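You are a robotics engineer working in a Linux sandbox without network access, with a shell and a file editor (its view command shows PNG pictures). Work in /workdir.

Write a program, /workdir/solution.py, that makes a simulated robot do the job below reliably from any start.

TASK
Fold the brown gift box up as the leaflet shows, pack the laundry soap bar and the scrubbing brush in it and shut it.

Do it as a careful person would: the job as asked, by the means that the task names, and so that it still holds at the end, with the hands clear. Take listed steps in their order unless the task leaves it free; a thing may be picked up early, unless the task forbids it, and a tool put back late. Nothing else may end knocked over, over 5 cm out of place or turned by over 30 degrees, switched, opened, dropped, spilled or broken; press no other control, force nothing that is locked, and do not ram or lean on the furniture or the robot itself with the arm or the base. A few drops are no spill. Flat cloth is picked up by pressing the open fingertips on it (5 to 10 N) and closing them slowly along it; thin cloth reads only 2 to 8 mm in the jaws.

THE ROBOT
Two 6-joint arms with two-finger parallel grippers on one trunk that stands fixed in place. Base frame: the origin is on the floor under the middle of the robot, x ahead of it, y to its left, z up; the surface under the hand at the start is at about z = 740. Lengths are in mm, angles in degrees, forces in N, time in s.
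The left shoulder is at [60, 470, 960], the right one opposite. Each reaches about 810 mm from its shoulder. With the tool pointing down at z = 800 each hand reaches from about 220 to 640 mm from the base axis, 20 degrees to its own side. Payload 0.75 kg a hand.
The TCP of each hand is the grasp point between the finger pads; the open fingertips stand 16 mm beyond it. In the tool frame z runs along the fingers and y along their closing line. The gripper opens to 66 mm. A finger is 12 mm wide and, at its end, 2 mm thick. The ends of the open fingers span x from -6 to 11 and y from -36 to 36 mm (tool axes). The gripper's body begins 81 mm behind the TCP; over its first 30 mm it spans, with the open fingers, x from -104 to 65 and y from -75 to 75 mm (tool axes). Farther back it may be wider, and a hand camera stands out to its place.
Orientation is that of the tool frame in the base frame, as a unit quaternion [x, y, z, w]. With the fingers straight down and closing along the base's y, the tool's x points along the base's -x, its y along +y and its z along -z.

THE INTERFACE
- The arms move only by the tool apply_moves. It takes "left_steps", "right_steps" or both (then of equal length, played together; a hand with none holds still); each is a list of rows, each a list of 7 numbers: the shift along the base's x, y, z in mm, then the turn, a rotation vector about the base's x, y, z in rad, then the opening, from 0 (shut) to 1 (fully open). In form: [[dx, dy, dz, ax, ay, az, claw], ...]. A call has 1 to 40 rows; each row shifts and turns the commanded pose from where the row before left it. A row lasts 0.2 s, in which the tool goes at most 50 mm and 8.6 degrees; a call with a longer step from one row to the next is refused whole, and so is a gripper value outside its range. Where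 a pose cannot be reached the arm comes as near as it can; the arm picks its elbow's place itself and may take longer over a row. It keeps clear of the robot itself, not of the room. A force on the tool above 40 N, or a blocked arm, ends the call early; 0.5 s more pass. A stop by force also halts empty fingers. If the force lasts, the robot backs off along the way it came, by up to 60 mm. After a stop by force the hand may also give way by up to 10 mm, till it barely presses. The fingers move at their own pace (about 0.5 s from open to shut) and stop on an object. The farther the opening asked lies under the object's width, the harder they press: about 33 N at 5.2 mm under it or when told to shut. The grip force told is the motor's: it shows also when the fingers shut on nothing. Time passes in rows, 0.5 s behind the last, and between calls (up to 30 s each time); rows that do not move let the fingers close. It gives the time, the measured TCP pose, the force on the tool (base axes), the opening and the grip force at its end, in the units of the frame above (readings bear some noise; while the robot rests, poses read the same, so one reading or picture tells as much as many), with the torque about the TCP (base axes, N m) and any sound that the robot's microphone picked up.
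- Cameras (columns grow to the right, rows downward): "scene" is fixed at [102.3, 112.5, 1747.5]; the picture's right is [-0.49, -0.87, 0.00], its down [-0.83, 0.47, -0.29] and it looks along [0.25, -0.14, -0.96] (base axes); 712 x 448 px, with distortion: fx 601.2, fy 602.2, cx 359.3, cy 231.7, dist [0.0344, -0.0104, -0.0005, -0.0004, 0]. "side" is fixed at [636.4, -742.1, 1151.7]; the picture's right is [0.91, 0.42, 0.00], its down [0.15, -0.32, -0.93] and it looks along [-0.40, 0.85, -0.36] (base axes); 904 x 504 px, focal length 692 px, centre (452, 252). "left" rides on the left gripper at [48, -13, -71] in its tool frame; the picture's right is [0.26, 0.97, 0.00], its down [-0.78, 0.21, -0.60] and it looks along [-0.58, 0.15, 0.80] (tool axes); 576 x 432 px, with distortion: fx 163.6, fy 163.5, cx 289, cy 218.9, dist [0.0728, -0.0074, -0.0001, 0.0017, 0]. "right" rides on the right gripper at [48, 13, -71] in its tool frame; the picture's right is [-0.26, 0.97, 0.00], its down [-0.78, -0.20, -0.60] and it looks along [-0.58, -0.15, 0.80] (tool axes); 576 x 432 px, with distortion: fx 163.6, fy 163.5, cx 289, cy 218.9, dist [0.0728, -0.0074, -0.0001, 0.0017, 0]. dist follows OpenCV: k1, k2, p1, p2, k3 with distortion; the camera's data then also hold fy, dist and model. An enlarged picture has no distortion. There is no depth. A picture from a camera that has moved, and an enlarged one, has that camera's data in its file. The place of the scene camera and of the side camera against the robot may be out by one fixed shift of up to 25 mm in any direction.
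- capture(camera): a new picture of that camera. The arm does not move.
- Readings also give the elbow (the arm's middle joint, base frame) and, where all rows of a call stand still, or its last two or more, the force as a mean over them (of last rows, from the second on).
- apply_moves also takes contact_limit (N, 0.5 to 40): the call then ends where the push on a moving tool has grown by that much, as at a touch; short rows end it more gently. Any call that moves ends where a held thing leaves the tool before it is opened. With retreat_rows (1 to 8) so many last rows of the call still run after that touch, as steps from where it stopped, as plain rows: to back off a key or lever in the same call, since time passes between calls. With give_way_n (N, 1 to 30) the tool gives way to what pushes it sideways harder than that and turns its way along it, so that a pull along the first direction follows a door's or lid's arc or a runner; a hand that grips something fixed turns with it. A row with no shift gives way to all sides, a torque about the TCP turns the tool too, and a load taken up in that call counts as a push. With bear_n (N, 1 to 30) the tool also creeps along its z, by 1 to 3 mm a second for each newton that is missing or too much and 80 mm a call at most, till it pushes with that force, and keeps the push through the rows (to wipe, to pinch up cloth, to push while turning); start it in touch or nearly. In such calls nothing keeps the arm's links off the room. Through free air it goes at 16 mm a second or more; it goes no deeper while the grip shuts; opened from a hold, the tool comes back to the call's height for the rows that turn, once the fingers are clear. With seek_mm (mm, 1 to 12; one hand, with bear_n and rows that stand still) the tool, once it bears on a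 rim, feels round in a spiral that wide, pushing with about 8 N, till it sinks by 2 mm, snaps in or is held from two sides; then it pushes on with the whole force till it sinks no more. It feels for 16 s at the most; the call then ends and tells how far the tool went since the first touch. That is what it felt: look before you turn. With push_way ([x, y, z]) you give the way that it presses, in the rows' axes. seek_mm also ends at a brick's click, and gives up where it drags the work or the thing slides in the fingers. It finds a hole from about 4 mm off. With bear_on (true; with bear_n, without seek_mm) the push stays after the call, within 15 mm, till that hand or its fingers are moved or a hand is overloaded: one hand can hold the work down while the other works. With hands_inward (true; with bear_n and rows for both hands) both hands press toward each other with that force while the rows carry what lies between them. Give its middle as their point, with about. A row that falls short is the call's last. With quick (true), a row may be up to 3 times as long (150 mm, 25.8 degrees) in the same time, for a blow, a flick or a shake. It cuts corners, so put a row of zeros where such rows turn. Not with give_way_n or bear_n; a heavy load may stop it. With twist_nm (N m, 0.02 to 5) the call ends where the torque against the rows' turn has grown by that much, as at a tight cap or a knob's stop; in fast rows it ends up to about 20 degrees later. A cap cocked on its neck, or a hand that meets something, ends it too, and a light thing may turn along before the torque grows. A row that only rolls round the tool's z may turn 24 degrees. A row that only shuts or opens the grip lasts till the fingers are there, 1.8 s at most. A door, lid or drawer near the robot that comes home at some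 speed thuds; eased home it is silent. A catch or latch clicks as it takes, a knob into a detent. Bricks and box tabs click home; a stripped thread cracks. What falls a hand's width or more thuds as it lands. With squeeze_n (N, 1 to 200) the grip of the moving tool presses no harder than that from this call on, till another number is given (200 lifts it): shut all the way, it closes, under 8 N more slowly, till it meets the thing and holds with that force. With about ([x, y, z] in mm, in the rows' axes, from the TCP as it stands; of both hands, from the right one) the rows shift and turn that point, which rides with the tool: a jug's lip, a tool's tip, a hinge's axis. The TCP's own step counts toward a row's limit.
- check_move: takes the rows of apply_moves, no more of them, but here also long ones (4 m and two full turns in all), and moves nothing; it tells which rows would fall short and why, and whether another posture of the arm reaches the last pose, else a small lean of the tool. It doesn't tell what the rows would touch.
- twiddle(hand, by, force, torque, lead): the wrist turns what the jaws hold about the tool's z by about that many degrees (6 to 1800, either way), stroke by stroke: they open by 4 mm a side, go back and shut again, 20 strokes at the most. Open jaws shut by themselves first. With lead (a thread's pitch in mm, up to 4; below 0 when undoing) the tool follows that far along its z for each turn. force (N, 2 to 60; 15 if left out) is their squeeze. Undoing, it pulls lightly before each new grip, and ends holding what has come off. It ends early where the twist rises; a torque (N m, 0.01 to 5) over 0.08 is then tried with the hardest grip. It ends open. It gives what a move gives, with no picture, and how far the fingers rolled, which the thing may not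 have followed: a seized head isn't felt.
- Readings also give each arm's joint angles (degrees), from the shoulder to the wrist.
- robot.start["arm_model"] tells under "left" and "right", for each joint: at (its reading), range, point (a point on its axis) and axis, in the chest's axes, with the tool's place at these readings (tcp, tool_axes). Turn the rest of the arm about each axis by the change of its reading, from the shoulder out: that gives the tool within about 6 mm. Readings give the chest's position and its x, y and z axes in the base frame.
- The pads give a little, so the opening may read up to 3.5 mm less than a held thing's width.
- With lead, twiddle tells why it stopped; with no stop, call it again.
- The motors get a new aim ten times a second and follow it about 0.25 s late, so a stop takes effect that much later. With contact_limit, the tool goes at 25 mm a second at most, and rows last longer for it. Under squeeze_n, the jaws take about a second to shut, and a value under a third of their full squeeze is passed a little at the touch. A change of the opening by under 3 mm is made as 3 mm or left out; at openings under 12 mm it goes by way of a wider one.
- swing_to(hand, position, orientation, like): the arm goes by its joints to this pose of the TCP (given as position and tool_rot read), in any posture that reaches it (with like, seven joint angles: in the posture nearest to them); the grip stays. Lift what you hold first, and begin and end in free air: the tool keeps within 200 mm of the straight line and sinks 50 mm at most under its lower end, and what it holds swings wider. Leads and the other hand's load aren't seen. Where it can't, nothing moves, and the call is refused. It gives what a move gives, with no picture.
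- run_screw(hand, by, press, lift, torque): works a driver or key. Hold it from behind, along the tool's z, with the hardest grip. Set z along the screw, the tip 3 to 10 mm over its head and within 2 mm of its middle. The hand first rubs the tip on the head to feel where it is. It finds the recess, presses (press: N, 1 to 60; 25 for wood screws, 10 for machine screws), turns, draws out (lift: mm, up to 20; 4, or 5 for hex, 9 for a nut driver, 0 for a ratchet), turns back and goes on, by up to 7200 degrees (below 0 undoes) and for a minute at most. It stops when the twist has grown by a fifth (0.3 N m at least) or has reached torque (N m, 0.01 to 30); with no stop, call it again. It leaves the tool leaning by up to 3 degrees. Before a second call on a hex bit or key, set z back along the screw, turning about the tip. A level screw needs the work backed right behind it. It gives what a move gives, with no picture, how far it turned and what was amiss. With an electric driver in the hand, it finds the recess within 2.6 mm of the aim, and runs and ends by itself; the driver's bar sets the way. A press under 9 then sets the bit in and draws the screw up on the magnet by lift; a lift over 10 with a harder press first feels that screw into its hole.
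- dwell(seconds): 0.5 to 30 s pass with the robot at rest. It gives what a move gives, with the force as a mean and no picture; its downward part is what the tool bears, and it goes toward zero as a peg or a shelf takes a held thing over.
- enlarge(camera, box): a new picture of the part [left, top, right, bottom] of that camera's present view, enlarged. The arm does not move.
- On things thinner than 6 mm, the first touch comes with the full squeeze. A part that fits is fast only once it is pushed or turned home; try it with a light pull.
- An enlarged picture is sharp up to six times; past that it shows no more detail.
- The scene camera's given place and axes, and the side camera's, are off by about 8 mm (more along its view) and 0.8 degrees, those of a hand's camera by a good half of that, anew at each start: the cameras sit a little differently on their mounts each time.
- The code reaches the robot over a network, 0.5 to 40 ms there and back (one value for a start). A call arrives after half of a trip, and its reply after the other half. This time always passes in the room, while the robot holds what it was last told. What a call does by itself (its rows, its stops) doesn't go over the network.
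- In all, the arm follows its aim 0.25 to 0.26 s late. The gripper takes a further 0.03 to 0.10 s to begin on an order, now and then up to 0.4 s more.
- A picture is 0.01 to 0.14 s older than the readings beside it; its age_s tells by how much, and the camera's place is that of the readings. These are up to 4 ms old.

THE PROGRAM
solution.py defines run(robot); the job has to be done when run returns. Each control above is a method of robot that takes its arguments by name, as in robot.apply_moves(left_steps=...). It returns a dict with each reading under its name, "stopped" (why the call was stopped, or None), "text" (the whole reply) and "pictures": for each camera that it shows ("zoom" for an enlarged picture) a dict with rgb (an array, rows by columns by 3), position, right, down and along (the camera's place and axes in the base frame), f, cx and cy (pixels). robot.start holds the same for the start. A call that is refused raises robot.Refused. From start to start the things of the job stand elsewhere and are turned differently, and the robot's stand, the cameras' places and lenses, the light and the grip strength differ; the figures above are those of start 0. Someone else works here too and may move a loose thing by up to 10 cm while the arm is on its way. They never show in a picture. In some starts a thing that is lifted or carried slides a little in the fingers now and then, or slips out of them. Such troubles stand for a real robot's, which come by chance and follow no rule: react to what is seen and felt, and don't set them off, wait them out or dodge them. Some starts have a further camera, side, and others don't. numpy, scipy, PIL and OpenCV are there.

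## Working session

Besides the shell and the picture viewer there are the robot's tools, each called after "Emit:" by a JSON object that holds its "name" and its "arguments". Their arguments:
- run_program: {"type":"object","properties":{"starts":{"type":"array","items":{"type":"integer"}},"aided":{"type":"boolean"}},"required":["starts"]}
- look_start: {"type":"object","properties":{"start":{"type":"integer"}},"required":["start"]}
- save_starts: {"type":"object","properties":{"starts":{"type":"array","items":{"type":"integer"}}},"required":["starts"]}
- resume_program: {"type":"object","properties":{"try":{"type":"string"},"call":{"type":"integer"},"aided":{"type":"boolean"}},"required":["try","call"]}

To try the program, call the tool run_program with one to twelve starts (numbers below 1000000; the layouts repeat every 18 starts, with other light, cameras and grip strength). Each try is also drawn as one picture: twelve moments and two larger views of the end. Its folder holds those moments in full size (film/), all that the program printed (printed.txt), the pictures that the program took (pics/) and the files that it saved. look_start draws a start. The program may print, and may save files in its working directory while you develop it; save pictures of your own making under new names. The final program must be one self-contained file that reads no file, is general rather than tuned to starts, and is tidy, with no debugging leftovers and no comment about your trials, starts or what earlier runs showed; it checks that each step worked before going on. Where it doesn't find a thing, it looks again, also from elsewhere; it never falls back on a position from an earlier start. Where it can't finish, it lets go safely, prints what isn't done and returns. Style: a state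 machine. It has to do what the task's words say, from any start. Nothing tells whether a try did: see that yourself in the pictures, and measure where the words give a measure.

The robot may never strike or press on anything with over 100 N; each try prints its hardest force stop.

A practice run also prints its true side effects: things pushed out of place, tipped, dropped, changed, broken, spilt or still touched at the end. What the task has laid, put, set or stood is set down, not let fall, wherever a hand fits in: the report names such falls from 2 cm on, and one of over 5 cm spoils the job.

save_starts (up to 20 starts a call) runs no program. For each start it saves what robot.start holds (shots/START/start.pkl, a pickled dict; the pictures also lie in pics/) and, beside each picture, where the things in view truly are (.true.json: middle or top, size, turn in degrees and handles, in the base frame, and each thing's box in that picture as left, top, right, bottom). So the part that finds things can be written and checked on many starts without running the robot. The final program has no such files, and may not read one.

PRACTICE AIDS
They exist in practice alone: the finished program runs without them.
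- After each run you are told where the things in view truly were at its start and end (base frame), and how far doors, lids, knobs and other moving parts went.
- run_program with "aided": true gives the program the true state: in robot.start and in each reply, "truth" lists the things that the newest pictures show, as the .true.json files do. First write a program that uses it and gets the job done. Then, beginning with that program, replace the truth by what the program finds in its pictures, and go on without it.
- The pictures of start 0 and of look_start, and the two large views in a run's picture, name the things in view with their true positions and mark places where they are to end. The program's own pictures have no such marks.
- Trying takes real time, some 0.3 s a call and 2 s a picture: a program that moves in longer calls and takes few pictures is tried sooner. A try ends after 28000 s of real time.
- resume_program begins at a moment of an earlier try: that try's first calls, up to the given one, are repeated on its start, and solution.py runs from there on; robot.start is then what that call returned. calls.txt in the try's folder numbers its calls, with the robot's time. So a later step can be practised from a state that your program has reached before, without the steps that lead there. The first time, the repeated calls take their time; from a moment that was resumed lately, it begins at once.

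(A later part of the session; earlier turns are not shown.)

```bash
cd /workdir && cat src/m4_vision.py
```

```text
# ---------------------------------------------------------------- seeing the box

class View:
    """One picture. Cardboard stands out by its `tone`, the log of red over blue, whatever the light."""

    def __init__(self, source, picture, reading=None):
        self.source, self.reading = source, reading
        axes = np.stack([picture[key] for key in ("right", "down", "along")], 1)
        self.camera = self.given = Frame(Rotation.from_matrix(axes).as_matrix(), np.array(picture["position"], float))
        self.focal = np.array([picture["f"], picture.get("fy", picture["f"])])
        self.centre = np.array([picture["cx"], picture["cy"]])
        self.lens = np.array(picture.get("dist", np.zeros(5)), float)
        log = np.log(cv2.GaussianBlur(np.float32(picture["rgb"]), (0, 0), 0.7) + 8)
        lit = log.max(-1) > np.percentile(log[..., 0], 85) - 1.5
        self.maps = np.dstack([log[..., 0] - log[..., 2], log.mean(-1), cv2.erode(np.float32(lit), np.ones((3, 3)))])

    def gain(self, square):
        return 1 + square * (self.lens[0] + square * (self.lens[1] + square * self.lens[4]))

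    def project(self, points):
        """The pixels of points in the base frame; far outside the picture for what the lens cannot show."""
        local = (points - self.camera.origin) @ self.camera.rot
        x, y = (local[..., i] / np.maximum(local[..., 2], 1e-3) for i in (0, 1))
        square = np.minimum(x * x + y * y, 5.0)
        gain, (p1, p2) = self.gain(square), self.lens[2:4]
        bent = np.stack([x * gain + 2 * p1 * x * y + p2 * (square + 2 * x * x),
                         y * gain + 2 * p2 * x * y + p1 * (square + 2 * y * y)], -1)
        return np.where(square[..., None] < 5, self.centre + self.focal * bent, -9999.0)

    def sample(self, pixels):
        """Tone, lightness and whether they can be trusted, at an array of pixels."""
        flat = np.float32(pixels).reshape(-1, 2)
        padded = np.pad(flat, ((0, -len(flat) % 512 or 512), (0, 0))).reshape(-1, 512, 2)
        found = cv2.remap(self.maps, padded, None, cv2.INTER_LINEAR, borderMode=cv2.BORDER_CONSTANT)
        return found.reshape(-1, 3)[:len(flat)].reshape(*pixels.shape[:-1], 3)

    def mask(self, balls, radii, blocks):
        """Leaves out of the picture these spheres and these cuboids, each given as a frame and two corners."""
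        height, width = self.maps.shape[:2]
        bent = (np.dstack(np.meshgrid(np.arange(1.5, width, 4), np.arange(1.5, height, 4))) - self.centre) / self.focal
        straight = bent
        for _ in range(6):
            straight = bent / self.gain(np.minimum((straight * straight).sum(-1, keepdims=True), 5))
        rays = unit(np.dstack([straight, np.ones(straight.shape[:2])])) @ self.camera.rot.T
        balls = balls - self.camera.origin
        reach = np.linalg.norm(balls, axis=1)
        apart = reach > radii + 8
        hidden = (rays @ balls[apart].T > np.sqrt(reach[apart] ** 2 - radii[apart] ** 2)).any(-1)
        for frame, low, high in blocks:
            eye, way = frame.inverse()(self.camera.origin), rays @ frame.rot + 1e-9
            near, far = np.sort([(low - eye) / way, (high - eye) / way], 0)
            hidden |= np.maximum(near.max(-1), 0) < far.min(-1)
        self.maps[..., 2] *= cv2.resize(np.float32(~hidden), (width, height))


class Outline:
    """The panels as convex slabs, and their outlines cut into short straight pieces, on the flat blank."""
    PIECE = 17.0

    def __init__(self):
        self.names = list(PANELS)
        self.planes = np.tile([0.0, 0.0, 1.0, BOARD], (len(PANELS), 10, 1))
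        self.planes[:, -1] = 0, 0, -1, 0
        pieces = []
        for number, panel in enumerate(PANELS.values()):
            corners = np.pad(panel.outline, ((0, 0), (0, 1)))
            for edge, (a, b) in enumerate(zip(corners, np.roll(corners, 1, 0))):
                out = unit(np.cross(b - a, Z))
                out *= np.sign(out @ (a - corners.mean(0)))
                self.planes[number, edge] = *out, out @ a
                count = int(np.ceil(np.linalg.norm(b - a) / self.PIECE))
                pieces += [(number, a + (b - a) * (i + 0.5) / count, (b - a) / count, out) for i in range(count)]
        self.panel, self.middle, self.span, self.out = map(np.array, zip(*pieces))
        tabs = (self.middle[:, 1] < -195) & (abs(abs(self.middle[:, 0]) - 52) < 16)
        self.middle[tabs] -= Y * 2.4
        self.carries = np.array([[crease in lineage(name) for crease in CREASES] for name in PANELS])

    def posed(self, box, angles):
        """The rotations and origins of all panels in the base frame."""
        frames = panel_frames(angles)
        return (box.rot @ np.array([frames[name].rot for name in self.names]),
                box(np.array([frames[name].origin for name in self.names])))

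    def first_hit(self, rots, origins, eye, points):
        """How far beyond each point the ray from the eye first meets a panel, and which one."""
        normals = self.planes[..., :3] @ np.swapaxes(rots, 1, 2)
        gaps = self.planes[..., 3] - (normals * (eye - origins)[:, None]).sum(-1)
        rates = (unit(points - eye) @ normals.reshape(-1, 3).T).reshape(-1, *gaps.shape) + 1e-12
        enter = np.where(rates < 0, gaps / rates, 0).max(-1)
        leave = np.where(rates > 0, gaps / rates, np.inf).min(-1)
        hits = np.where(enter < leave, enter, np.inf)
        return hits.min(-1) - np.linalg.norm(points - eye, axis=-1), hits.argmin(-1)

    def contours(self, view, rots, origins, among=None):
        """The pieces of outline that the camera sees against the table or against cardboard well behind them."""
        chosen = np.arange(len(self.panel)) if among is None else np.flatnonzero(among[self.panel])
        panel, eye = self.panel[chosen], view.camera.origin
        middle, span, out = ((rots[panel] @ part[chosen, :, None])[..., 0] for part in (self.middle, self.span, self.out))
        up, middle = rots[panel, :, 2], middle + origins[panel]
        sight = eye - middle - up * BOARD / 2
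        above, before = (sight * up).sum(-1, keepdims=True), (sight * out).sum(-1, keepdims=True)
        on_top = (above > 0) != (before > 0)
        middle = middle + up * BOARD * on_top
        across = unit(out * abs(above) + up * abs(before) * (2 * on_top - 1))
        stride = view.project(middle + across) - view.project(middle)
        seen = np.flatnonzero(view.sample(view.project(middle + across))[:, 1] > 0)
        behind, backing = self.first_hit(rots, origins, eye, middle[seen] + across[seen] * 2.5)
        inside, _ = self.first_hit(rots, origins, eye, middle[seen] - across[seen] * 0.7)
        flush = (abs(((middle[seen] - origins[backing]) * rots[backing, :, 2]).sum(-1)) < 7) & (behind < np.inf)
        kept = (behind > 7) & (inside > -9) & ~flush
        seen = seen[kept]
        return Contours(panel[seen], middle[seen], span[seen], across[seen], stride[seen], np.isinf(behind[kept]))


@dataclass
class Contours:
    """Pieces of the box's contours in one view. `across` points away from the cardboard; `stride` is a mm of it in pixels."""
    panel: np.ndarray
    middle: np.ndarray
    span: np.ndarray
    across: np.ndarray
    stride: np.ndarray
    bare: np.ndarray

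    @property
    def scale(self):
        return np.linalg.norm(self.stride, axis=-1)

    def evidence(self, view, reach):
        """How much it looks like such a contour, from 0 to 1, at each pixel up to `reach` from where it should be."""
        points = view.project(self.middle[:, None] + self.span[:, None] * np.linspace(-0.4, 0.4, 5)[:, None])
        steps = np.arange(-reach - 2, reach + 3)[:, None] * unit(self.stride)[:, None, None]
        found = view.sample(points[:, :, None] + steps)
        profile, trusted = found.mean(1), found[..., 2].mean(1) > 0.7
        drop = (profile[:, :-4] + profile[:, 1:-3] - profile[:, 3:-1] - profile[:, 4:]) / 2
        strength = np.where(self.bare[:, None], np.maximum(drop[..., 0], 0) / 0.15, abs(drop[..., 1]) / 0.2)
        return strength ** 2 / (1 + strength ** 2), trusted[:, :-4] & trusted[:, 4:], strength

    def offsets(self, view, spread):
        """How far out each piece is seen, in mm, and how sure that is. `spread` is the doubt beforehand, in pixels."""
        reach = int(min(40, 2.5 * spread.max(initial=0) + 2))
        likeness, trusted, strength = self.evidence(view, reach)
        peaks = (strength[:, 1:-1] >= strength[:, :-2]) & (strength[:, 1:-1] > strength[:, 2:]) & trusted[:, 1:-1]
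        steps = np.arange(1 - reach, reach)
        scores = np.where(peaks, likeness[:, 1:-1] ** 2 * np.exp(-0.5 * (steps / spread[:, None]) ** 2), 0)
        best, rows = scores.argmax(1), np.arange(len(scores))
        low, top, high = (strength[rows, best + i] for i in range(3))
        shift = steps[best] + 0.5 * (high - low) / np.maximum(2 * top - low - high, 1e-6)
        return shift / self.scale, scores.max(1) / (scores.sum(1) + 0.06)

    def support(self, view, slack):
        """For each piece, from -1 to 1, whether the picture shows it within `slack` mm; 0 where it cannot tell."""
        likeness, trusted, _ = self.evidence(view, 4)
        near = np.exp(-0.5 * (np.arange(-4, 5) / (1.0 + slack * self.scale[:, None])) ** 4)
        length = np.linalg.norm(view.project(self.middle + self.span) - view.project(self.middle), axis=-1)
        weight = trusted[:, 4] * np.minimum(length / 12, 1) * np.where(self.bare, 1, 0.7)
        return weight * np.clip(3 * ((likeness * trusted * near).max(1) - 0.42), -1, 1), weight


OUTLINE = Outline()


class Ground:
    """A view laid onto the table top: how much warmer and how much lighter than the table each cell looks."""
    CELL = 4.0
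    CORNER = np.array([40.0, -660.0])
    SHAPE = (220, 330)

    def __init__(self, view):
        self.eye = view.camera.origin
        self.cells = self.CORNER + self.CELL * np.moveaxis(np.indices(self.SHAPE), 0, -1)
        tone, light, trust = np.moveaxis(view.sample(view.project(np.dstack([self.cells, np.full(self.SHAPE, TABLE_Z)]))), -1, 0)
        self.known = (trust > 0.9) & (np.linalg.norm(self.cells - self.eye[:2], axis=-1) < 4 * (self.eye[2] - TABLE_Z))
        middle = self.known & (abs(self.cells - (450, 0)) < (230, 450)).all(-1)
        self.known &= middle.sum() > 500
        grey = np.percentile(tone[middle], 18) if self.known.any() else 0.0
        self.warmth = tone - grey
        self.lightness = light - (np.median(light[middle & (abs(self.warmth) < 0.08)]) if self.known.any() else 0.0)

    def rising(self, values, low, high):
        """-1 up to `low`, 1 from `high` on, 0 where the cell was not seen."""
        return np.float32(np.interp(values, (low, high), (-1, 1)) * self.known)

    def cover(self, solids, shape, corner):
        """Which cells of a map with that corner are hidden by convex solids, given by their corners."""
        covered = np.zeros(shape, np.uint8)
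        for corners in solids:
            scale = (self.eye[2] - TABLE_Z) / np.maximum(self.eye[2] - corners[:, 2:], 100)
            shadow = (self.eye[:2] + (corners[:, :2] - self.eye[:2]) * scale - corner) / self.CELL
            cv2.fillConvexPoly(covered, cv2.convexHull(np.int32(shadow[:, ::-1] * 8)), 1, cv2.LINE_8, 3)
        return covered

    def leave_out(self, solids, margin=8):
        grown = np.ones((2 * int(margin / self.CELL) + 1,) * 2)
        self.known &= cv2.dilate(self.cover(solids, self.SHAPE, self.CORNER), grown) == 0

    def match(self, likeness, place, solids, rim):
        """How well solids that stand at `place` would fit at each cell instead."""
        extent = abs(np.vstack(solids) - (*place[:2], TABLE_Z)).max(0)
        half = int(min(130, (extent[:2].max() + extent[2] + 2.5 * rim) / self.CELL))
        shape = self.cover(solids, (2 * half + 1, 2 * half + 1), place[:2] - half * self.CELL)
        template = shape - cv2.GaussianBlur(np.float32(shape), (0, 0), rim / self.CELL)
        return cv2.matchTemplate(np.pad(likeness, half), template, cv2.TM_CCORR) / (abs(template).sum() + 1e-6)


def best_place(grounds, likenesses, solids, near, reach, yaws, rim):
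    """The place on the table, within reach of `near`, where solids fit best, and how well they fit there."""
    allowed = np.linalg.norm(grounds[0].cells - near[:2], axis=-1) < reach
    best = (-np.inf, None)
    for yaw in yaws:
        frame = on_table([*near[:2], yaw])
        fit = sum(ground.match(likeness, near, [frame(corners) for corners in solids], rim)
                  for ground, likeness in zip(grounds, likenesses))
        cell = np.unravel_index(np.where(allowed, fit, -np.inf).argmax(), fit.shape)
        if fit[cell] > best[0]:
            best = (fit[cell], np.array([*grounds[0].cells[cell], yaw]))
    return best


def slabs(angles):
    """The corners of each panel, in the box frame."""
    return [frame(np.pad(PANELS[name].outline, ((0, 0), (0, 1)), constant_values=BOARD))
            for name, frame in panel_frames(angles).items()]


def block(name):
    """The corners of a loose thing, from the middle of its foot."""
    return np.array(list(itertools.product((-0.5, 0.5), (-0.5, 0.5), (0, 1)))) * SIZES[name]


def find_edge(grounds, near):
    """The table's edge next to the robot: a line with floor on this side of it and table on the other."""
    cells = grounds[0].cells
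    floor = sum(np.interp(ground.warmth, (0.07, 0.17), (-1, 1)) * ground.known for ground in grounds)
    floor = np.clip(floor + 0.15 * (cells[..., 0] < 200), -1, 1) * (np.linalg.norm(cells - near[:2], axis=-1) < 480)
    best = (-np.inf, None)
    for yaw in range(-64, 65, 2):
        depth = np.clip(cells @ (cosd(yaw), sind(yaw)) / Ground.CELL + 20, 0, None).astype(int)
        both, table = (np.cumsum(np.bincount(depth.ravel(), part.ravel())) for part in (floor, np.minimum(floor, 0)))
        lines = np.arange(40, 20 + near[:2] @ (cosd(yaw), sind(yaw)) / Ground.CELL, dtype=int)
        gains = 2 * both[lines] - both[lines - 15] - both[lines + 6] + table[lines]
        if len(lines) and gains.max() > best[0]:
            best = (gains.max(), on_table([*(turn(Z, yaw)[:2, 0] * Ground.CELL * (lines[gains.argmax()] - 19)), yaw]))
    return best[1]


def find_leaflet(grounds, edge, near):
    """The foot of the leaflet, a light board that leans back, and how well it fits."""
    likenesses = [ground.rising(cv2.morphologyEx(ground.lightness, cv2.MORPH_CLOSE, np.ones((7, 7))), 0.12, 0.32)
                  for ground in grounds]
    place = np.array([*(near[:2] + edge.rot[:2, 0] * 300), edge.flat()[2]])
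    for reach, turns in ((260, range(-30, 31, 6)), (50, range(-6, 7, 2))):
        fit, place = best_place(grounds, likenesses, [LEAFLET], place, reach, place[2] + np.array(turns), 25)
    return fit, on_table(place)


def find_thing(name, grounds, near, reach):
    """Where the blue and white soap bar or the wooden brush lies, and how well it fits."""
    if name == "brush":
        likenesses = [ground.rising(np.maximum(ground.warmth, -ground.lightness - 0.4), 0.25, 0.5) for ground in grounds]
    else:
        likenesses = [ground.rising(np.maximum(-ground.warmth, ground.lightness - abs(ground.warmth)), 0.15, 0.4)
                      for ground in grounds]
    place = np.array([*near[:2], 0.0])
    for reach, turns in ((reach, range(0, 180, 12)), (30, range(-12, 13, 3))):
        fit, place = best_place(grounds, likenesses, [block(name)], place, reach, place[2] + np.array(turns), 9)
    return fit, on_table(place)


def twist(before, after):
    """The small motion from one frame to another, as the shift of the base's origin and the turn."""
    spin = to_rotvec(after.rot @ before.rot.T)
    return np.append(after.origin - before.origin - np.cross(spin, before.origin), spin)


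FINGER_OUTLINE = np.array([(15.6, 17.5, -20), (8.75, 0.3, 16.4), (-1.25, 0, 15.6), (-17.7, 4.5, -30)])


class Sight:
    """A Kalman filter over the box's place, its creases, and how the arms and the cameras truly stand."""
    PART = {"box": slice(0, 3), "angles": slice(3, 17), "left": slice(17, 35), "right": slice(35, 53), "scene": slice(53, 59)}
    DRIFT = np.concatenate([[0.3, 0.3, 0.1], np.full(14, 0.5), Calibration.DRIFT, Calibration.DRIFT, [0.3] * 3, [0.01] * 3])

    def __init__(self):
        self.state = np.zeros(len(self.DRIFT))
        self.cov = np.diag(np.concatenate([self.DRIFT[:17], Calibration.SPREAD, Calibration.SPREAD, [14] * 3, [0.6] * 3]) ** 2)

    @property
    def box(self):
        return on_table(self.state[:3])

    @property
    def angles(self):
        return dict(zip(CREASES, self.state[self.PART["angles"]].tolist()))

    def calibration(self, hand):
        return Calibration(hand, self.state[self.PART[hand]])

    def assume(self, index, values, spreads):
        """Forgets what was known of a part of the state, and takes these values for it."""
        index = np.atleast_1d(np.arange(len(self.state))[index])
        self.state[index], self.cov[index], self.cov[:, index] = values, 0, 0
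        self.cov[index, index] = np.square(spreads)

    def loosen(self, slid):
        self.cov[:3, :3] += np.diag([slid, slid, slid / 2.5]) ** 2

    def loosen_arm(self, hand, doubt):
        """What has been learnt of an arm holds less well in a new posture."""
        index = self.PART[hand].start + np.arange(3, 9)
        self.cov[index, index] += (doubt * np.array([0.1, 0.1, 0.1, 1, 1, 1])) ** 2

    def assume_angle(self, name, angle, spread):
        self.assume(3 + CREASES.index(name), angle, spread)

    def camera(self, view, change=0.0):
        values = self.state[self.PART[view.source]] + change
        if view.source not in HANDS:
            return nudged(view.given, values)
        calibration = Calibration(view.source, values)
        return calibration.camera(calibration.true_pose(view.reading))

    def camera_twists(self, view):
        steps = np.eye(len(self.state[self.PART[view.source]])) * 0.05
        return np.array([twist(self.camera(view), self.camera(view, step)) for step in steps]).T / 0.05

    def box_twists(self, rots, origins):
        """How a unit of each of the box's coordinates, and a degree of each crease, move what they carry."""
        points, axes = (np.array(part)[..., None] for part in zip(*map(crease_axis, CREASES)))
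        points = np.vstack([self.box.origin, (rots[1:] @ points)[..., 0] + origins[1:]])
        axes = np.radians(np.vstack([Z, (rots[1:] @ axes)[..., 0]]))
        return np.vstack([np.eye(6)[:2], np.hstack([np.cross(points, axes), axes])]).T

    def refine(self, views, among=None, rounds=7):
        """Takes in what the views show of the contours of the panels, looking ever closer round where they should be."""
        start, prior = self.state.copy(), self.cov + np.diag(self.DRIFT ** 2)
        firmness, cov = np.linalg.inv(prior), 0.0
        twists = [self.camera_twists(view) for view in views]
        for width in 0.55 ** np.arange(rounds):
            posed_panels, found = OUTLINE.posed(self.box, self.angles), []
            box_twists = self.box_twists(*posed_panels)
            for view, camera_twists in zip(views, twists):
                view.camera = self.camera(view)
                contours = OUTLINE.contours(view, *posed_panels, among)
                wrenches = np.hstack([contours.across, np.cross(contours.middle, contours.across)])
                rows = np.zeros((len(wrenches), len(start)))
                rows[:, :17] = wrenches @ box_twists
                rows[:, 3:17] *= OUTLINE.carries[contours.panel]
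                rows[:, self.PART[view.source]] = -wrenches @ camera_twists
                doubt = np.sqrt((rows @ (prior * width ** 2 + cov) * rows).sum(1))
                offsets, sure = contours.offsets(view, doubt * contours.scale + 1.2)
                noise = (0.6 / contours.scale) ** 2 + np.where(contours.bare, 0.6, 1.5) ** 2 + (doubt / 4) ** 2
                found.append((rows, offsets, sure, noise))
            rows, offsets, sure, noise = map(np.concatenate, zip(*found))
            weights = sure / noise
            for _ in range(5):
                cov = np.linalg.inv(firmness + rows.T @ (rows * weights[:, None]))
                change = cov @ (rows.T @ (weights * offsets) - firmness @ (self.state - start))
                weights = sure / (noise + (offsets - rows @ change) ** 2)
            self.state = self.state + change
        self.cov = cov
        for view in views:
            view.camera = self.camera(view)

    def support(self, views, angles, among=None, slack=1.0):
        """For each panel, how much speaks for its contours on balance, and how much of them is in view."""
        posed_panels, sums = OUTLINE.posed(self.box, angles), np.zeros((2, len(PANELS)))
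        for view in views:
            contours = OUTLINE.contours(view, *posed_panels, among)
            sums += [np.bincount(contours.panel, part, len(PANELS)) for part in contours.support(view, slack)]
        return sums

    def see_fingers(self, view):
        """Finds how a hand's camera sits on its mount from the dark outlines of the open fingers."""
        corners = np.array([(FINGER_OUTLINE + Y * view.reading.width / 2) * (1, finger, 1) for finger in (1, -1)])
        points = corners[:, :-1, None] + np.diff(corners, axis=1)[:, :, None] * np.linspace(0.2, 0.8, 6)[:, None]
        values, firmness = np.zeros(6), np.diag(Calibration.SPREAD[Calibration.MOUNT] ** -2)

        def pixels(mount):
            view.camera = Calibration(view.source, np.append(np.zeros(12), mount)).mount
            return view.project(points)

        for reach in (22, 9, 7, 5, 5):
            at = pixels(values)
            out = unit(at[:, :, -1] - at[:, :, 0])[:, :, None, ::-1] * (1, -1)
            out = out * np.sign(((at - at[:, ::2].mean((1, 2))[:, None, None]) * out).sum(-1).mean(-1))[..., None, None]
            steps = np.arange(-reach, reach, 0.5)
            light = view.sample(at[..., None, :] + steps[:, None] * out[..., None, :])[..., 1]
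            rise = light[..., 4:] - light[..., :-4]
            near = abs(steps - steps[rise.argmax(-1) + 2][..., None] - 0.5) < 3
            slope = np.maximum(np.gradient(np.exp(light), axis=-1), 0) * near + 1e-9
            offsets, sure = (slope @ steps / slope.sum(-1)).ravel(), rise.max(-1) > 0.5
            sure[:, 1] &= reach < 8
            rows = np.array([((pixels(values + step) - at) * out).sum(-1).ravel() for step in np.eye(6) * 0.1]).T / 0.1
            change = np.zeros(6)
            for misfit in (20, reach / 3, reach / 6, reach / 6):
                weights = 2 * sure.ravel() / (1 + ((offsets - rows @ change) / misfit) ** 2)
                cov = np.linalg.inv(firmness + rows.T @ (rows * weights[:, None]))
                change = cov @ (rows.T @ (weights * offsets) - firmness @ values)
            values = values + change
        mount = slice(self.PART[view.source].stop - 6, self.PART[view.source].stop)
        self.assume(mount, values, 0)
        self.cov[mount, mount] = 1.5 * cov
        view.camera = self.camera(view)

    def search_box(self, views, near, reach, turn_by):
        """Looks for the box all over a part of the table."""
        grounds = [Ground(view) for view in views]
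        likenesses = [ground.rising(ground.warmth, 0.2, 0.45) for ground in grounds]
        yaws = near[2] + np.arange(-turn_by, turn_by + 1, 5)
        self.assume(self.PART["box"], best_place(grounds, likenesses, slabs(self.angles), near, reach, yaws, 14)[1], (8, 8, 2.5))

    def agreement(self, views, among=None):
        """From -1 to 1, how well the views show the box as it is taken to be."""
        support, weight = self.support(views, self.angles, among).sum(1)
        return support / (weight + 4)

    def try_refine(self, views, among=None):
        """Refines, but goes back to what was known before if the views do not agree with the outcome."""
        before = self.state.copy(), self.cov.copy()
        self.refine(views, among)
        if self.agreement(views, among) > 0.35:
            return True
        self.state, self.cov = before
        for view in views:
            view.camera = self.camera(view)
        return False

    def scan(self, views, among, names, choices, margin):
        """Takes that one of these settings of some creases which the views show best, by a margin over the present one."""
        angles = self.angles
        choices = np.vstack([[angles[name] for name in names], choices])
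        scores = np.array([self.support(views, {**angles, **dict(zip(names, choice))}, among, 1.5)[0].sum() for choice in choices])
        best = np.argmax(scores - margin * np.minimum(abs(choices - choices[0]).sum(1) / 15, 1))
        if best:
            for name, angle in zip(names, choices[best]):
                self.assume_angle(name, angle, 3.0)

    def track(self, views, doubtful):
        """Finds the box in new views, and the angles of the creases named and of any others that do not fit."""
        def carried(creases):
            return OUTLINE.carries[:, np.isin(CREASES, list(creases))].any(1)

        place = self.state[:3].copy()
        self.loosen(5.0)
        for reach, turn_by in ((40, 15), (170, 45), (500, 180), (None, None)):
            if self.try_refine(views, ~carried(doubtful)):
                break
            if reach is None:
                self.assume(self.PART["box"], place, (5, 5, 2.5))
                raise Trouble("the box is not to be seen")
            self.search_box(views, place, reach, turn_by)
        for name in CREASES:
            among = carried([name]) & ~carried(other for other in doubtful if name in lineage(other)[1:])
            support, weight = self.support(views, self.angles, among, 1.5).sum(1)
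            if name == "wall top" or not (name in doubtful or support < 0.2 * weight - 1):
                continue
            names, choices = [name], np.arange(-48 if name in EARS else 0, 121, 3)[:, None]
            if name == "inner wall":
                names, choices = ROLL[1:], [(part * bend, bend - part * bend) for bend in range(0, 181, 5) for part in (0.1, 0.3, 0.5)]
            self.scan(views, among, names, choices, 1.5 if name in doubtful else 5.0)
        if not self.try_refine(views):
            raise Trouble("the box does not look as it should")
```

```bash
cd /workdir && sed -n 1,340p src/m5_skills.py
```

```text
# ---------------------------------------------------------------- the steps of folding

ANCHOR_PRESS = 22.0
SIDEWAYS = (-34, -22, -10, 0, 10, 22, 34)


@dataclass
class Hinge:
    """A crease that lies on the table, with the length of board beyond it."""
    out: np.ndarray
    at: float
    length: float

    @property
    def along(self):
        return np.cross(Z, self.out)

    @property
    def axis(self):
        return np.cross(self.out, Z)

    def radial(self, angle):
        return self.out * cosd(angle) + Z * sind(angle)

    def point(self, angle, radius, offset):
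        return self.out * self.at + self.along * offset + Z * BOARD / 2 + self.radial(angle) * radius

    def facing(self, finger, lean, sideways):
        """The tool's orientation with that finger's pad facing the crease, leaning back from it and sideways."""
        return turn(self.out, sideways) @ tool_axes(-self.out * sind(lean) - Z * cosd(lean), self.out * finger)


def hinge_of(name):
    return Hinge(PANELS[name].out, PANELS[name].at, PANELS[name].length)


def edge_of(name, angles):
    """The middle of a panel's outer edge."""
    panel = PANELS[name]
    return panel_frames(angles)[name](panel.out * (panel.at + panel.length))


def grid(xs, ys):
    return [np.array([x, y, BOARD]) for x in xs for y in ys]


class Step:
    """Something that one hand does to the box, mostly while the other hand pins the blank to the table."""
    touched = ()
    anchors = None
    push = 5.0
    result = {}

    def surcharge(self, hand, way, world):
        """What a way costs beyond its own poses."""
        return 0.0

    def worked(self, angles):
        return all(angles[name] > 0.45 * angle for name, angle in self.result.items() if angle > 0)

    def approach(self, plan, world):
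        """The poses from which the hands begin."""
        goals = {plan.hand: plan.way.keys[0].seen_from(world.box)}
        if plan.anchor:
            goals[OTHER[plan.hand]] = plan.anchor.keys[0].seen_from(world.box)
        return goals

    def look(self, job, plan):
        job.glance([OTHER[plan.hand] if plan.anchor else plan.hand])

    def anchor_cost(self, way, spots):
        """An anchor off the line of the push lets the blank swing round."""
        torque = self.push * abs(spots @ self.hinge.along - way.style.offset) / 1000
        return np.where(torque < 0.75, (torque / 0.45) ** 2, np.inf)

    def pin(self, job, plan, preload):
        """Presses the other hand's shut fingers on the blank, braced against the coming push. Returns the box's place."""
        hand, box = OTHER[plan.hand], job.world.box
        job.rig.press_on(hand, plan.anchor.keys[-1].seen_from(box), box.rot @ preload - ANCHOR_PRESS * Z)
        return job.glance([plan.hand], slid=3.0)

    def unpin(self, job, plan):
        job.rig.lift_off(OTHER[plan.hand], HOVER - 20)


@dataclass
class Grip:
    """How the working finger stands to a crease."""
    finger: int
    offset: float
    rot: np.ndarray
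    lean: float = 0.0
    top: float = 0.0


class Nick(Step):
    """Bends a flat panel for the first time, so that its edge stays off the table.

    One finger presses on the board behind the crease, the other pinches the panel's edge, and the hand tips over.
    """
    BEND = 33.0
    FIRST_LEAN = 6.0
    PRESS = 27.0
    SQUEEZE = 14.0

    def __init__(self, name, angles, offsets):
        self.name, self.hinge, self.touched = name, hinge_of(name), [name, PANELS[name].parent]
        self.result = {name: 12.0}
        hinge, ways = self.hinge, []
        for offset, finger, sideways in itertools.product(offsets, (1, -1), SIDEWAYS):
            grip = Grip(finger, offset, hinge.facing(finger, self.FIRST_LEAN, sideways))
            landed = tip_at(hinge.point(0, (hinge.length + JAW) / 2 + 0.7, offset) - Z * BOARD / 2, grip.rot, JAW, finger)
            level = swung(landed, finger, hinge.axis, self.FIRST_LEAN - 2.5)
            bent = [swung(level, -finger, hinge.axis, a) for a in (self.BEND / 2, self.BEND)]
            ways.append(Way((sideways / 22) ** 2 + abs(offset) / 200, [landed.shifted(Z * HOVER), landed, *bent], grip))
        self.work = Choice(ways, [(1, angles), (3, {**angles, name: self.BEND})], self.touched)

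    def surcharge(self, hand, way, world):
        """The outer finger needs the table under it."""
        return 0.0 if world.edge.inverse()(world.box(way.keys[1].tip(way.style.finger)))[0] > 15 else np.inf

    def perform(self, job, plan):
        rig, hand, finger = job.rig, plan.hand, plan.way.style.finger
        box = job.world.box
        axis, inward = box.rot @ self.hinge.axis, -box.rot @ self.hinge.out
        landing = plan.way.keys[1].seen_from(box)
        for _ in range(3):
            rig.press_on(hand, landing, -20 * Z)
            self.level(job, plan, axis)
            rig.push(hand, inward * 4)
            rig.go(hand, rig.aim[hand].opened(0), stuck=True, squeeze_n=self.SQUEEZE)
            pinch = rig.pose(hand)
            job.note(f"pinched {pinch.width:.1f}")
            if not self.hinge.length - 20 < pinch.width < self.hinge.length - 1:
                break
            # The inner finger stands on the panel itself; the outer one has found the edge.
            self.let_go(rig, hand, finger)
            landing = tip_at(pinch.tip(finger) - inward * 3.5, turn(axis, -2) @ pinch.rot, JAW, finger)
        else:
            raise Trouble(f"no pinch across the crease of the {self.name}")
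        for bend in (6, 7, 7, 7, 6):
            if rig.pose(hand).width < self.hinge.length - 8:
                break
            pinch = swung(rig.aim[hand].opened(rig.pose(hand).width), -finger, axis, bend)
            rig.go(hand, rig.sprung(hand, pinch, -0.6 * Z * (self.PRESS + rig.effort(hand)[2])).opened(0), angle=2.5, stuck=True)
            job.note(f"bent {rig.pose(hand).width:.1f}")
        self.let_go(rig, hand, finger)
        rig.go(hand, rig.aim[hand].shifted(Z * 45), step=25)

    def let_go(self, rig, hand, finger):
        """Eases the grip and the press, and opens fully only when the inner finger is off the board."""
        here = rig.pose(hand)
        eased = tip_at(here.tip(-finger), here.rot, min(JAW, here.width + 5), -finger)
        rig.go(hand, eased, eased.shifted(Z * 12), step=14, squeeze_n=200)
        rig.go(hand, tip_at(here.tip(-finger) + Z * 14, here.rot, JAW, -finger))

    def level(self, job, plan, axis):
        """Tips the pressing hand until the inner finger bears the load and the outer one just clears the table."""
        rig, hand, finger = job.rig, plan.hand, plan.way.style.finger
        floor = None
        for _ in range(18):
            press = -rig.effort(hand)[2]
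            balance = np.clip(rig.moment(hand) @ axis / max(press, 10) / (JAW / 2000), -1, 1)
            outer = rig.pose(hand).tip(finger)[2]
            if balance > -0.25:
                floor = outer
            job.note(f"level out {outer:.2f} bal {balance:.2f}")
            if floor is None:
                stride = -1.2
            elif balance > -0.65:
                stride = 1.2 if balance > 0.5 else 0.5
            elif outer - floor > 0.6:
                stride = 0.2 - (outer - floor)
            else:
                return
            tipped = swung(rig.aim[hand], finger * balance, axis, stride)
            rig.go(hand, rig.sprung(hand, tipped, Z * 0.5 * (press - self.PRESS)), stuck=True)
        raise Trouble("the fingers did not come level")


class Fold(Step):
    """Gets a finger under a panel's raised edge and bends it over, so far that it stands when it has sprung back."""
    OPENING = 30.0
    TOE_IN = 6.0
    DEPTH = 11.0
    push = 7.0

    def __init__(self, name, angles, offsets, spots, top=165.0, press=29.0):
        self.name, self.top, self.press = name, top, press
        self.result = {name: 0.57 * top - 7.5}
        self.result.update({ear: -35.0 for ear in EARS if PANELS[ear].parent == name})
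        self.hinge, self.touched = self.crease(angles)
        self.start = np.clip(np.degrees(np.arcsin(self.edge_height(angles) / self.hinge.length)), 4, 70)
        bends, ways = np.linspace(45, top, 4), []
        for offset, finger, lean, sideways in itertools.product(offsets, (1, -1), (16, 24, 32), SIDEWAYS):
            grip = Grip(finger, offset, self.hinge.facing(finger, lean, sideways), lean)
            outside = self.on_arc(grip, self.start).shifted(self.hinge.out * 20)
            keys = [outside.shifted(Z * HOVER), outside, *(self.on_arc(grip, a) for a in bends)]
            ways.append(Way((sideways / 34) ** 2 + ((lean - 24) / 14) ** 2, keys, grip))
        stages = [{**angles, name: a} for a in bends]
        self.work = Choice(ways, [(1, angles), *enumerate(stages, 2)], self.touched)
        self.anchors = Choice(anchor_ways(lying(spots, angles)), [(1, stage) for stage in stages[1:]])

    def crease(self, angles):
        return hinge_of(self.name), [self.name]

    def edge_height(self, angles):
        return min(edge_of(self.name, angles)[2], self.hinge.length)

    def on_arc(self, grip, angle):
        """While the panel is low its edge rests on the pad; then the fingertip bears on its face."""
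        slope = max(90 - grip.lean - self.TOE_IN, angle)
        edge = self.hinge.point(angle, self.hinge.length, grip.offset)
        depth = min(self.DEPTH, (edge[2] - 4) / sind(slope)) if angle < 90 else self.DEPTH
        return tip_at(edge - self.hinge.radial(slope) * depth, grip.rot, self.OPENING, grip.finger)

    def force_at(self, angle):
        """Across the panel to bend it, and toward the crease to keep the hold while the panel is low."""
        return self.hinge.radial(angle + 90) * 300 / self.hinge.length - self.hinge.radial(angle) * np.interp(angle, (15, 80), (7, 0))

    def sweep(self, job, plan, angles):
        box = job.world.box
        path = [(self.on_arc(plan.way.style, a).seen_from(box), box.rot @ self.force_at(a)) for a in angles]
        job.rig.follow({plan.hand: path}, most=6, note=job.note)

    def perform(self, job, plan):
        rig, hand = job.rig, plan.hand
        box = self.pin(job, plan, self.hinge.out * 4)
        rig.go(hand, plan.way.keys[1].seen_from(box), step=25)
        rig.go(hand, self.on_arc(plan.way.style, self.start).shifted(self.hinge.out * 11).seen_from(box))
        rig.settle(hand, within=1.2)
        rig.go(hand, self.on_arc(plan.way.style, self.start).shifted(-self.hinge.out * 2).seen_from(box), step=7)
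        reach = min(self.top, 150)
        self.sweep(job, plan, [self.start + 4, *np.linspace(self.start + 16, reach, int((reach - self.start) / 26) + 2)])
        if self.press:
            for share in (0.6, 0.85, 1, 1):
                rig.hold_force(hand, box.rot @ self.hinge.radial(self.top + 85) * self.press * share, tries=1)
                job.note("press")
        back = [self.on_arc(plan.way.style, a).seen_from(box) for a in np.linspace(reach, self.result[self.name] - 9, 4)]
        rig.go(hand, *back, back[-1].shifted(Z * 45 + box.rot @ self.hinge.out * 15), step=20)
        self.unpin(job, plan)


class StandSide(Fold):
    """Pushes a side upright again. Tucking its ears leaves it leaning outward."""
    push = 3.0

    def __init__(self, name, angles, spots):
        super().__init__(name, angles, (-30, 0, 30), spots, top=94.0, press=0.0)
        self.result = {name: 85.0}


class RaiseFront(Fold):
    """Lifts the front wall, with the wall top and the inner wall on it, until it stands against the sides."""

    def __init__(self, angles):
        spots = grid((-55, -25, 0, 25, 55), (-10, 20, 45))
        super().__init__("front wall", angles, (-20, 0, 20), spots, top=92.0, press=0.0)

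    def crease(self, angles):
        reach = np.linalg.norm(edge_of("inner wall", angles)[1:] + (76.5, 0))
        return Hinge(-Y, 76.5, reach), ROLL

    def edge_height(self, angles):
        return min(edge_of("inner wall", angles)[2], self.hinge.length)


@functools.cache
def ear_frame(name, angle, side_angle):
    return panel_frames({PANELS[name].parent: side_angle, name: angle})[name]


class TuckEar(Step):
    """Sweeps an ear round until it nearly lies against its side, so that it stays turned in.

    A push on the ear's top edge tips the side over, so the finger leans such that its tip pushes, low down.
    """
    RADIUS = 45.0
    HEIGHT = 18.0
    TOP = 55.8
    LAST = 172.0

    def __init__(self, name, angles):
        side = PANELS[name].parent
        self.name, self.touched, self.result = name, [name, side], {name: 88.0, side: 72.0}
        self.up, self.away, self.side_angle = PANELS[side].out, PANELS[name].out, angles[side]
        self.start, ways = angles[name] - 17, []
        normals = np.array([ear_frame(name, a, 88.0).rot[:, 2] for a in (5, 55)])
        inside = ear_frame(name, min(0, angles[name]), self.side_angle).inverse()
        for (lean, rot), finger in itertools.product(tool_turns((10, 19, 28), 30, 20), (1, -1)):
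            low = (FINGER_EDGES * (1, finger, 1) @ rot.T @ normals.T).max() < 0.04 or self.start > 30
            for tilt in (0, 20, 36) if low and finger * rot[:, 1] @ normals[0] < -0.6 else ():
                grip = Grip(finger, 0.0, rot, tilt)
                first, *rest = (self.on_arc(grip, a) for a in (self.start, 45, 90, 130, self.LAST))
                if min(inside(first.tip(-finger) - rot[:, 2] * above)[2] for above in (0, 38)) > 12:
                    cost = (lean / 26) ** 2 + tilt / 90 + (70 - self.yielded(grip)) / 20
                    ways.append(Way(cost, [first.shifted(Z * 75), first, *rest], grip))
        self.work = Choice(ways, [(key, {**angles, side: 80}) for key in range(1, 6)], self.touched)
        spots = lying(grid(-self.up[0] * np.array([0, 25, 50]), (-105, -50, -25, 0, 25, 50, 105)), angles)
        self.anchors = Choice(anchor_ways(spots), [(1, angles), (1, {**angles, name: 90})])

    def tool_at(self, grip, angle):
        """The hand leans outward at first, and may tilt inward as the ear comes round."""
        return turn(np.cross(self.up, Z), np.interp(angle, (60, 150), (0, grip.lean))) @ grip.rot

    def yielded(self, grip):
        """The angle to which the side gives way in the end, until only the fingertip bears on the ear."""
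        edges = FINGER_EDGES * (1, grip.finger, 1) @ self.tool_at(grip, self.LAST).T
        return float(np.clip(np.round(np.degrees(np.arctan2(edges[:, 2], edges @ self.up)).min() - 2), 48, 68))

    def frame(self, grip, angle):
        side_angle = np.interp(angle, (0, 70, 110, 150), (self.side_angle, 89, 84, self.yielded(grip)))
        return ear_frame(self.name, angle, side_angle)

    def on_arc(self, grip, angle):
        """The pose in which the finger just touches the ear at this angle."""
        frame, tool, height = self.frame(grip, angle), self.tool_at(grip, angle), self.HEIGHT
        rot = (frame.rot.T @ tool) * (1, grip.finger, 1)
        tips, edges = FINGER_CORNERS @ rot.T, FINGER_EDGES @ rot.T
        tops = tips + edges * ((self.TOP - height - tips @ self.up) / (edges @ self.up))[:, None]
        tip = self.up * (91.5 + height) + self.away * (73.2 + self.RADIUS) - Z * max(tips[:, 2].max(), tops[:, 2].max())
        return tip_at(frame(tip), tool, np.interp(angle, (0, 60, 115, 150), (JAW, 40, 36, 14)), grip.finger)

    def anchor_cost(self, way, spots):
        return (np.linalg.norm(spots - self.up * 91.5 - self.away * 73.2, axis=1) / 220) ** 2 + (abs(spots[:, 1]) > 76)

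    def perform(self, job, plan):
        rig, hand, grip = job.rig, plan.hand, plan.way.style
        box = self.pin(job, plan, np.zeros(3))
        rig.go(hand, plan.way.keys[1].seen_from(box), step=25)
        rig.settle(hand, within=3, tries=1)
        angles = np.linspace(self.start, self.LAST, int((self.LAST - self.start) / 28) + 2)[1:]
        path = [(self.on_arc(grip, a).seen_from(box), box.rot @ self.frame(grip, a).rot[:, 2] * 3) for a in (*angles, self.LAST)]
        rig.follow({hand: path}, most=4, note=job.note)
        back = [self.on_arc(grip, a).seen_from(box) for a in (140, 115, 95)]
        rig.go(hand, *back, back[-1].shifted(Z * 65), step=20)
        self.unpin(job, plan)
```

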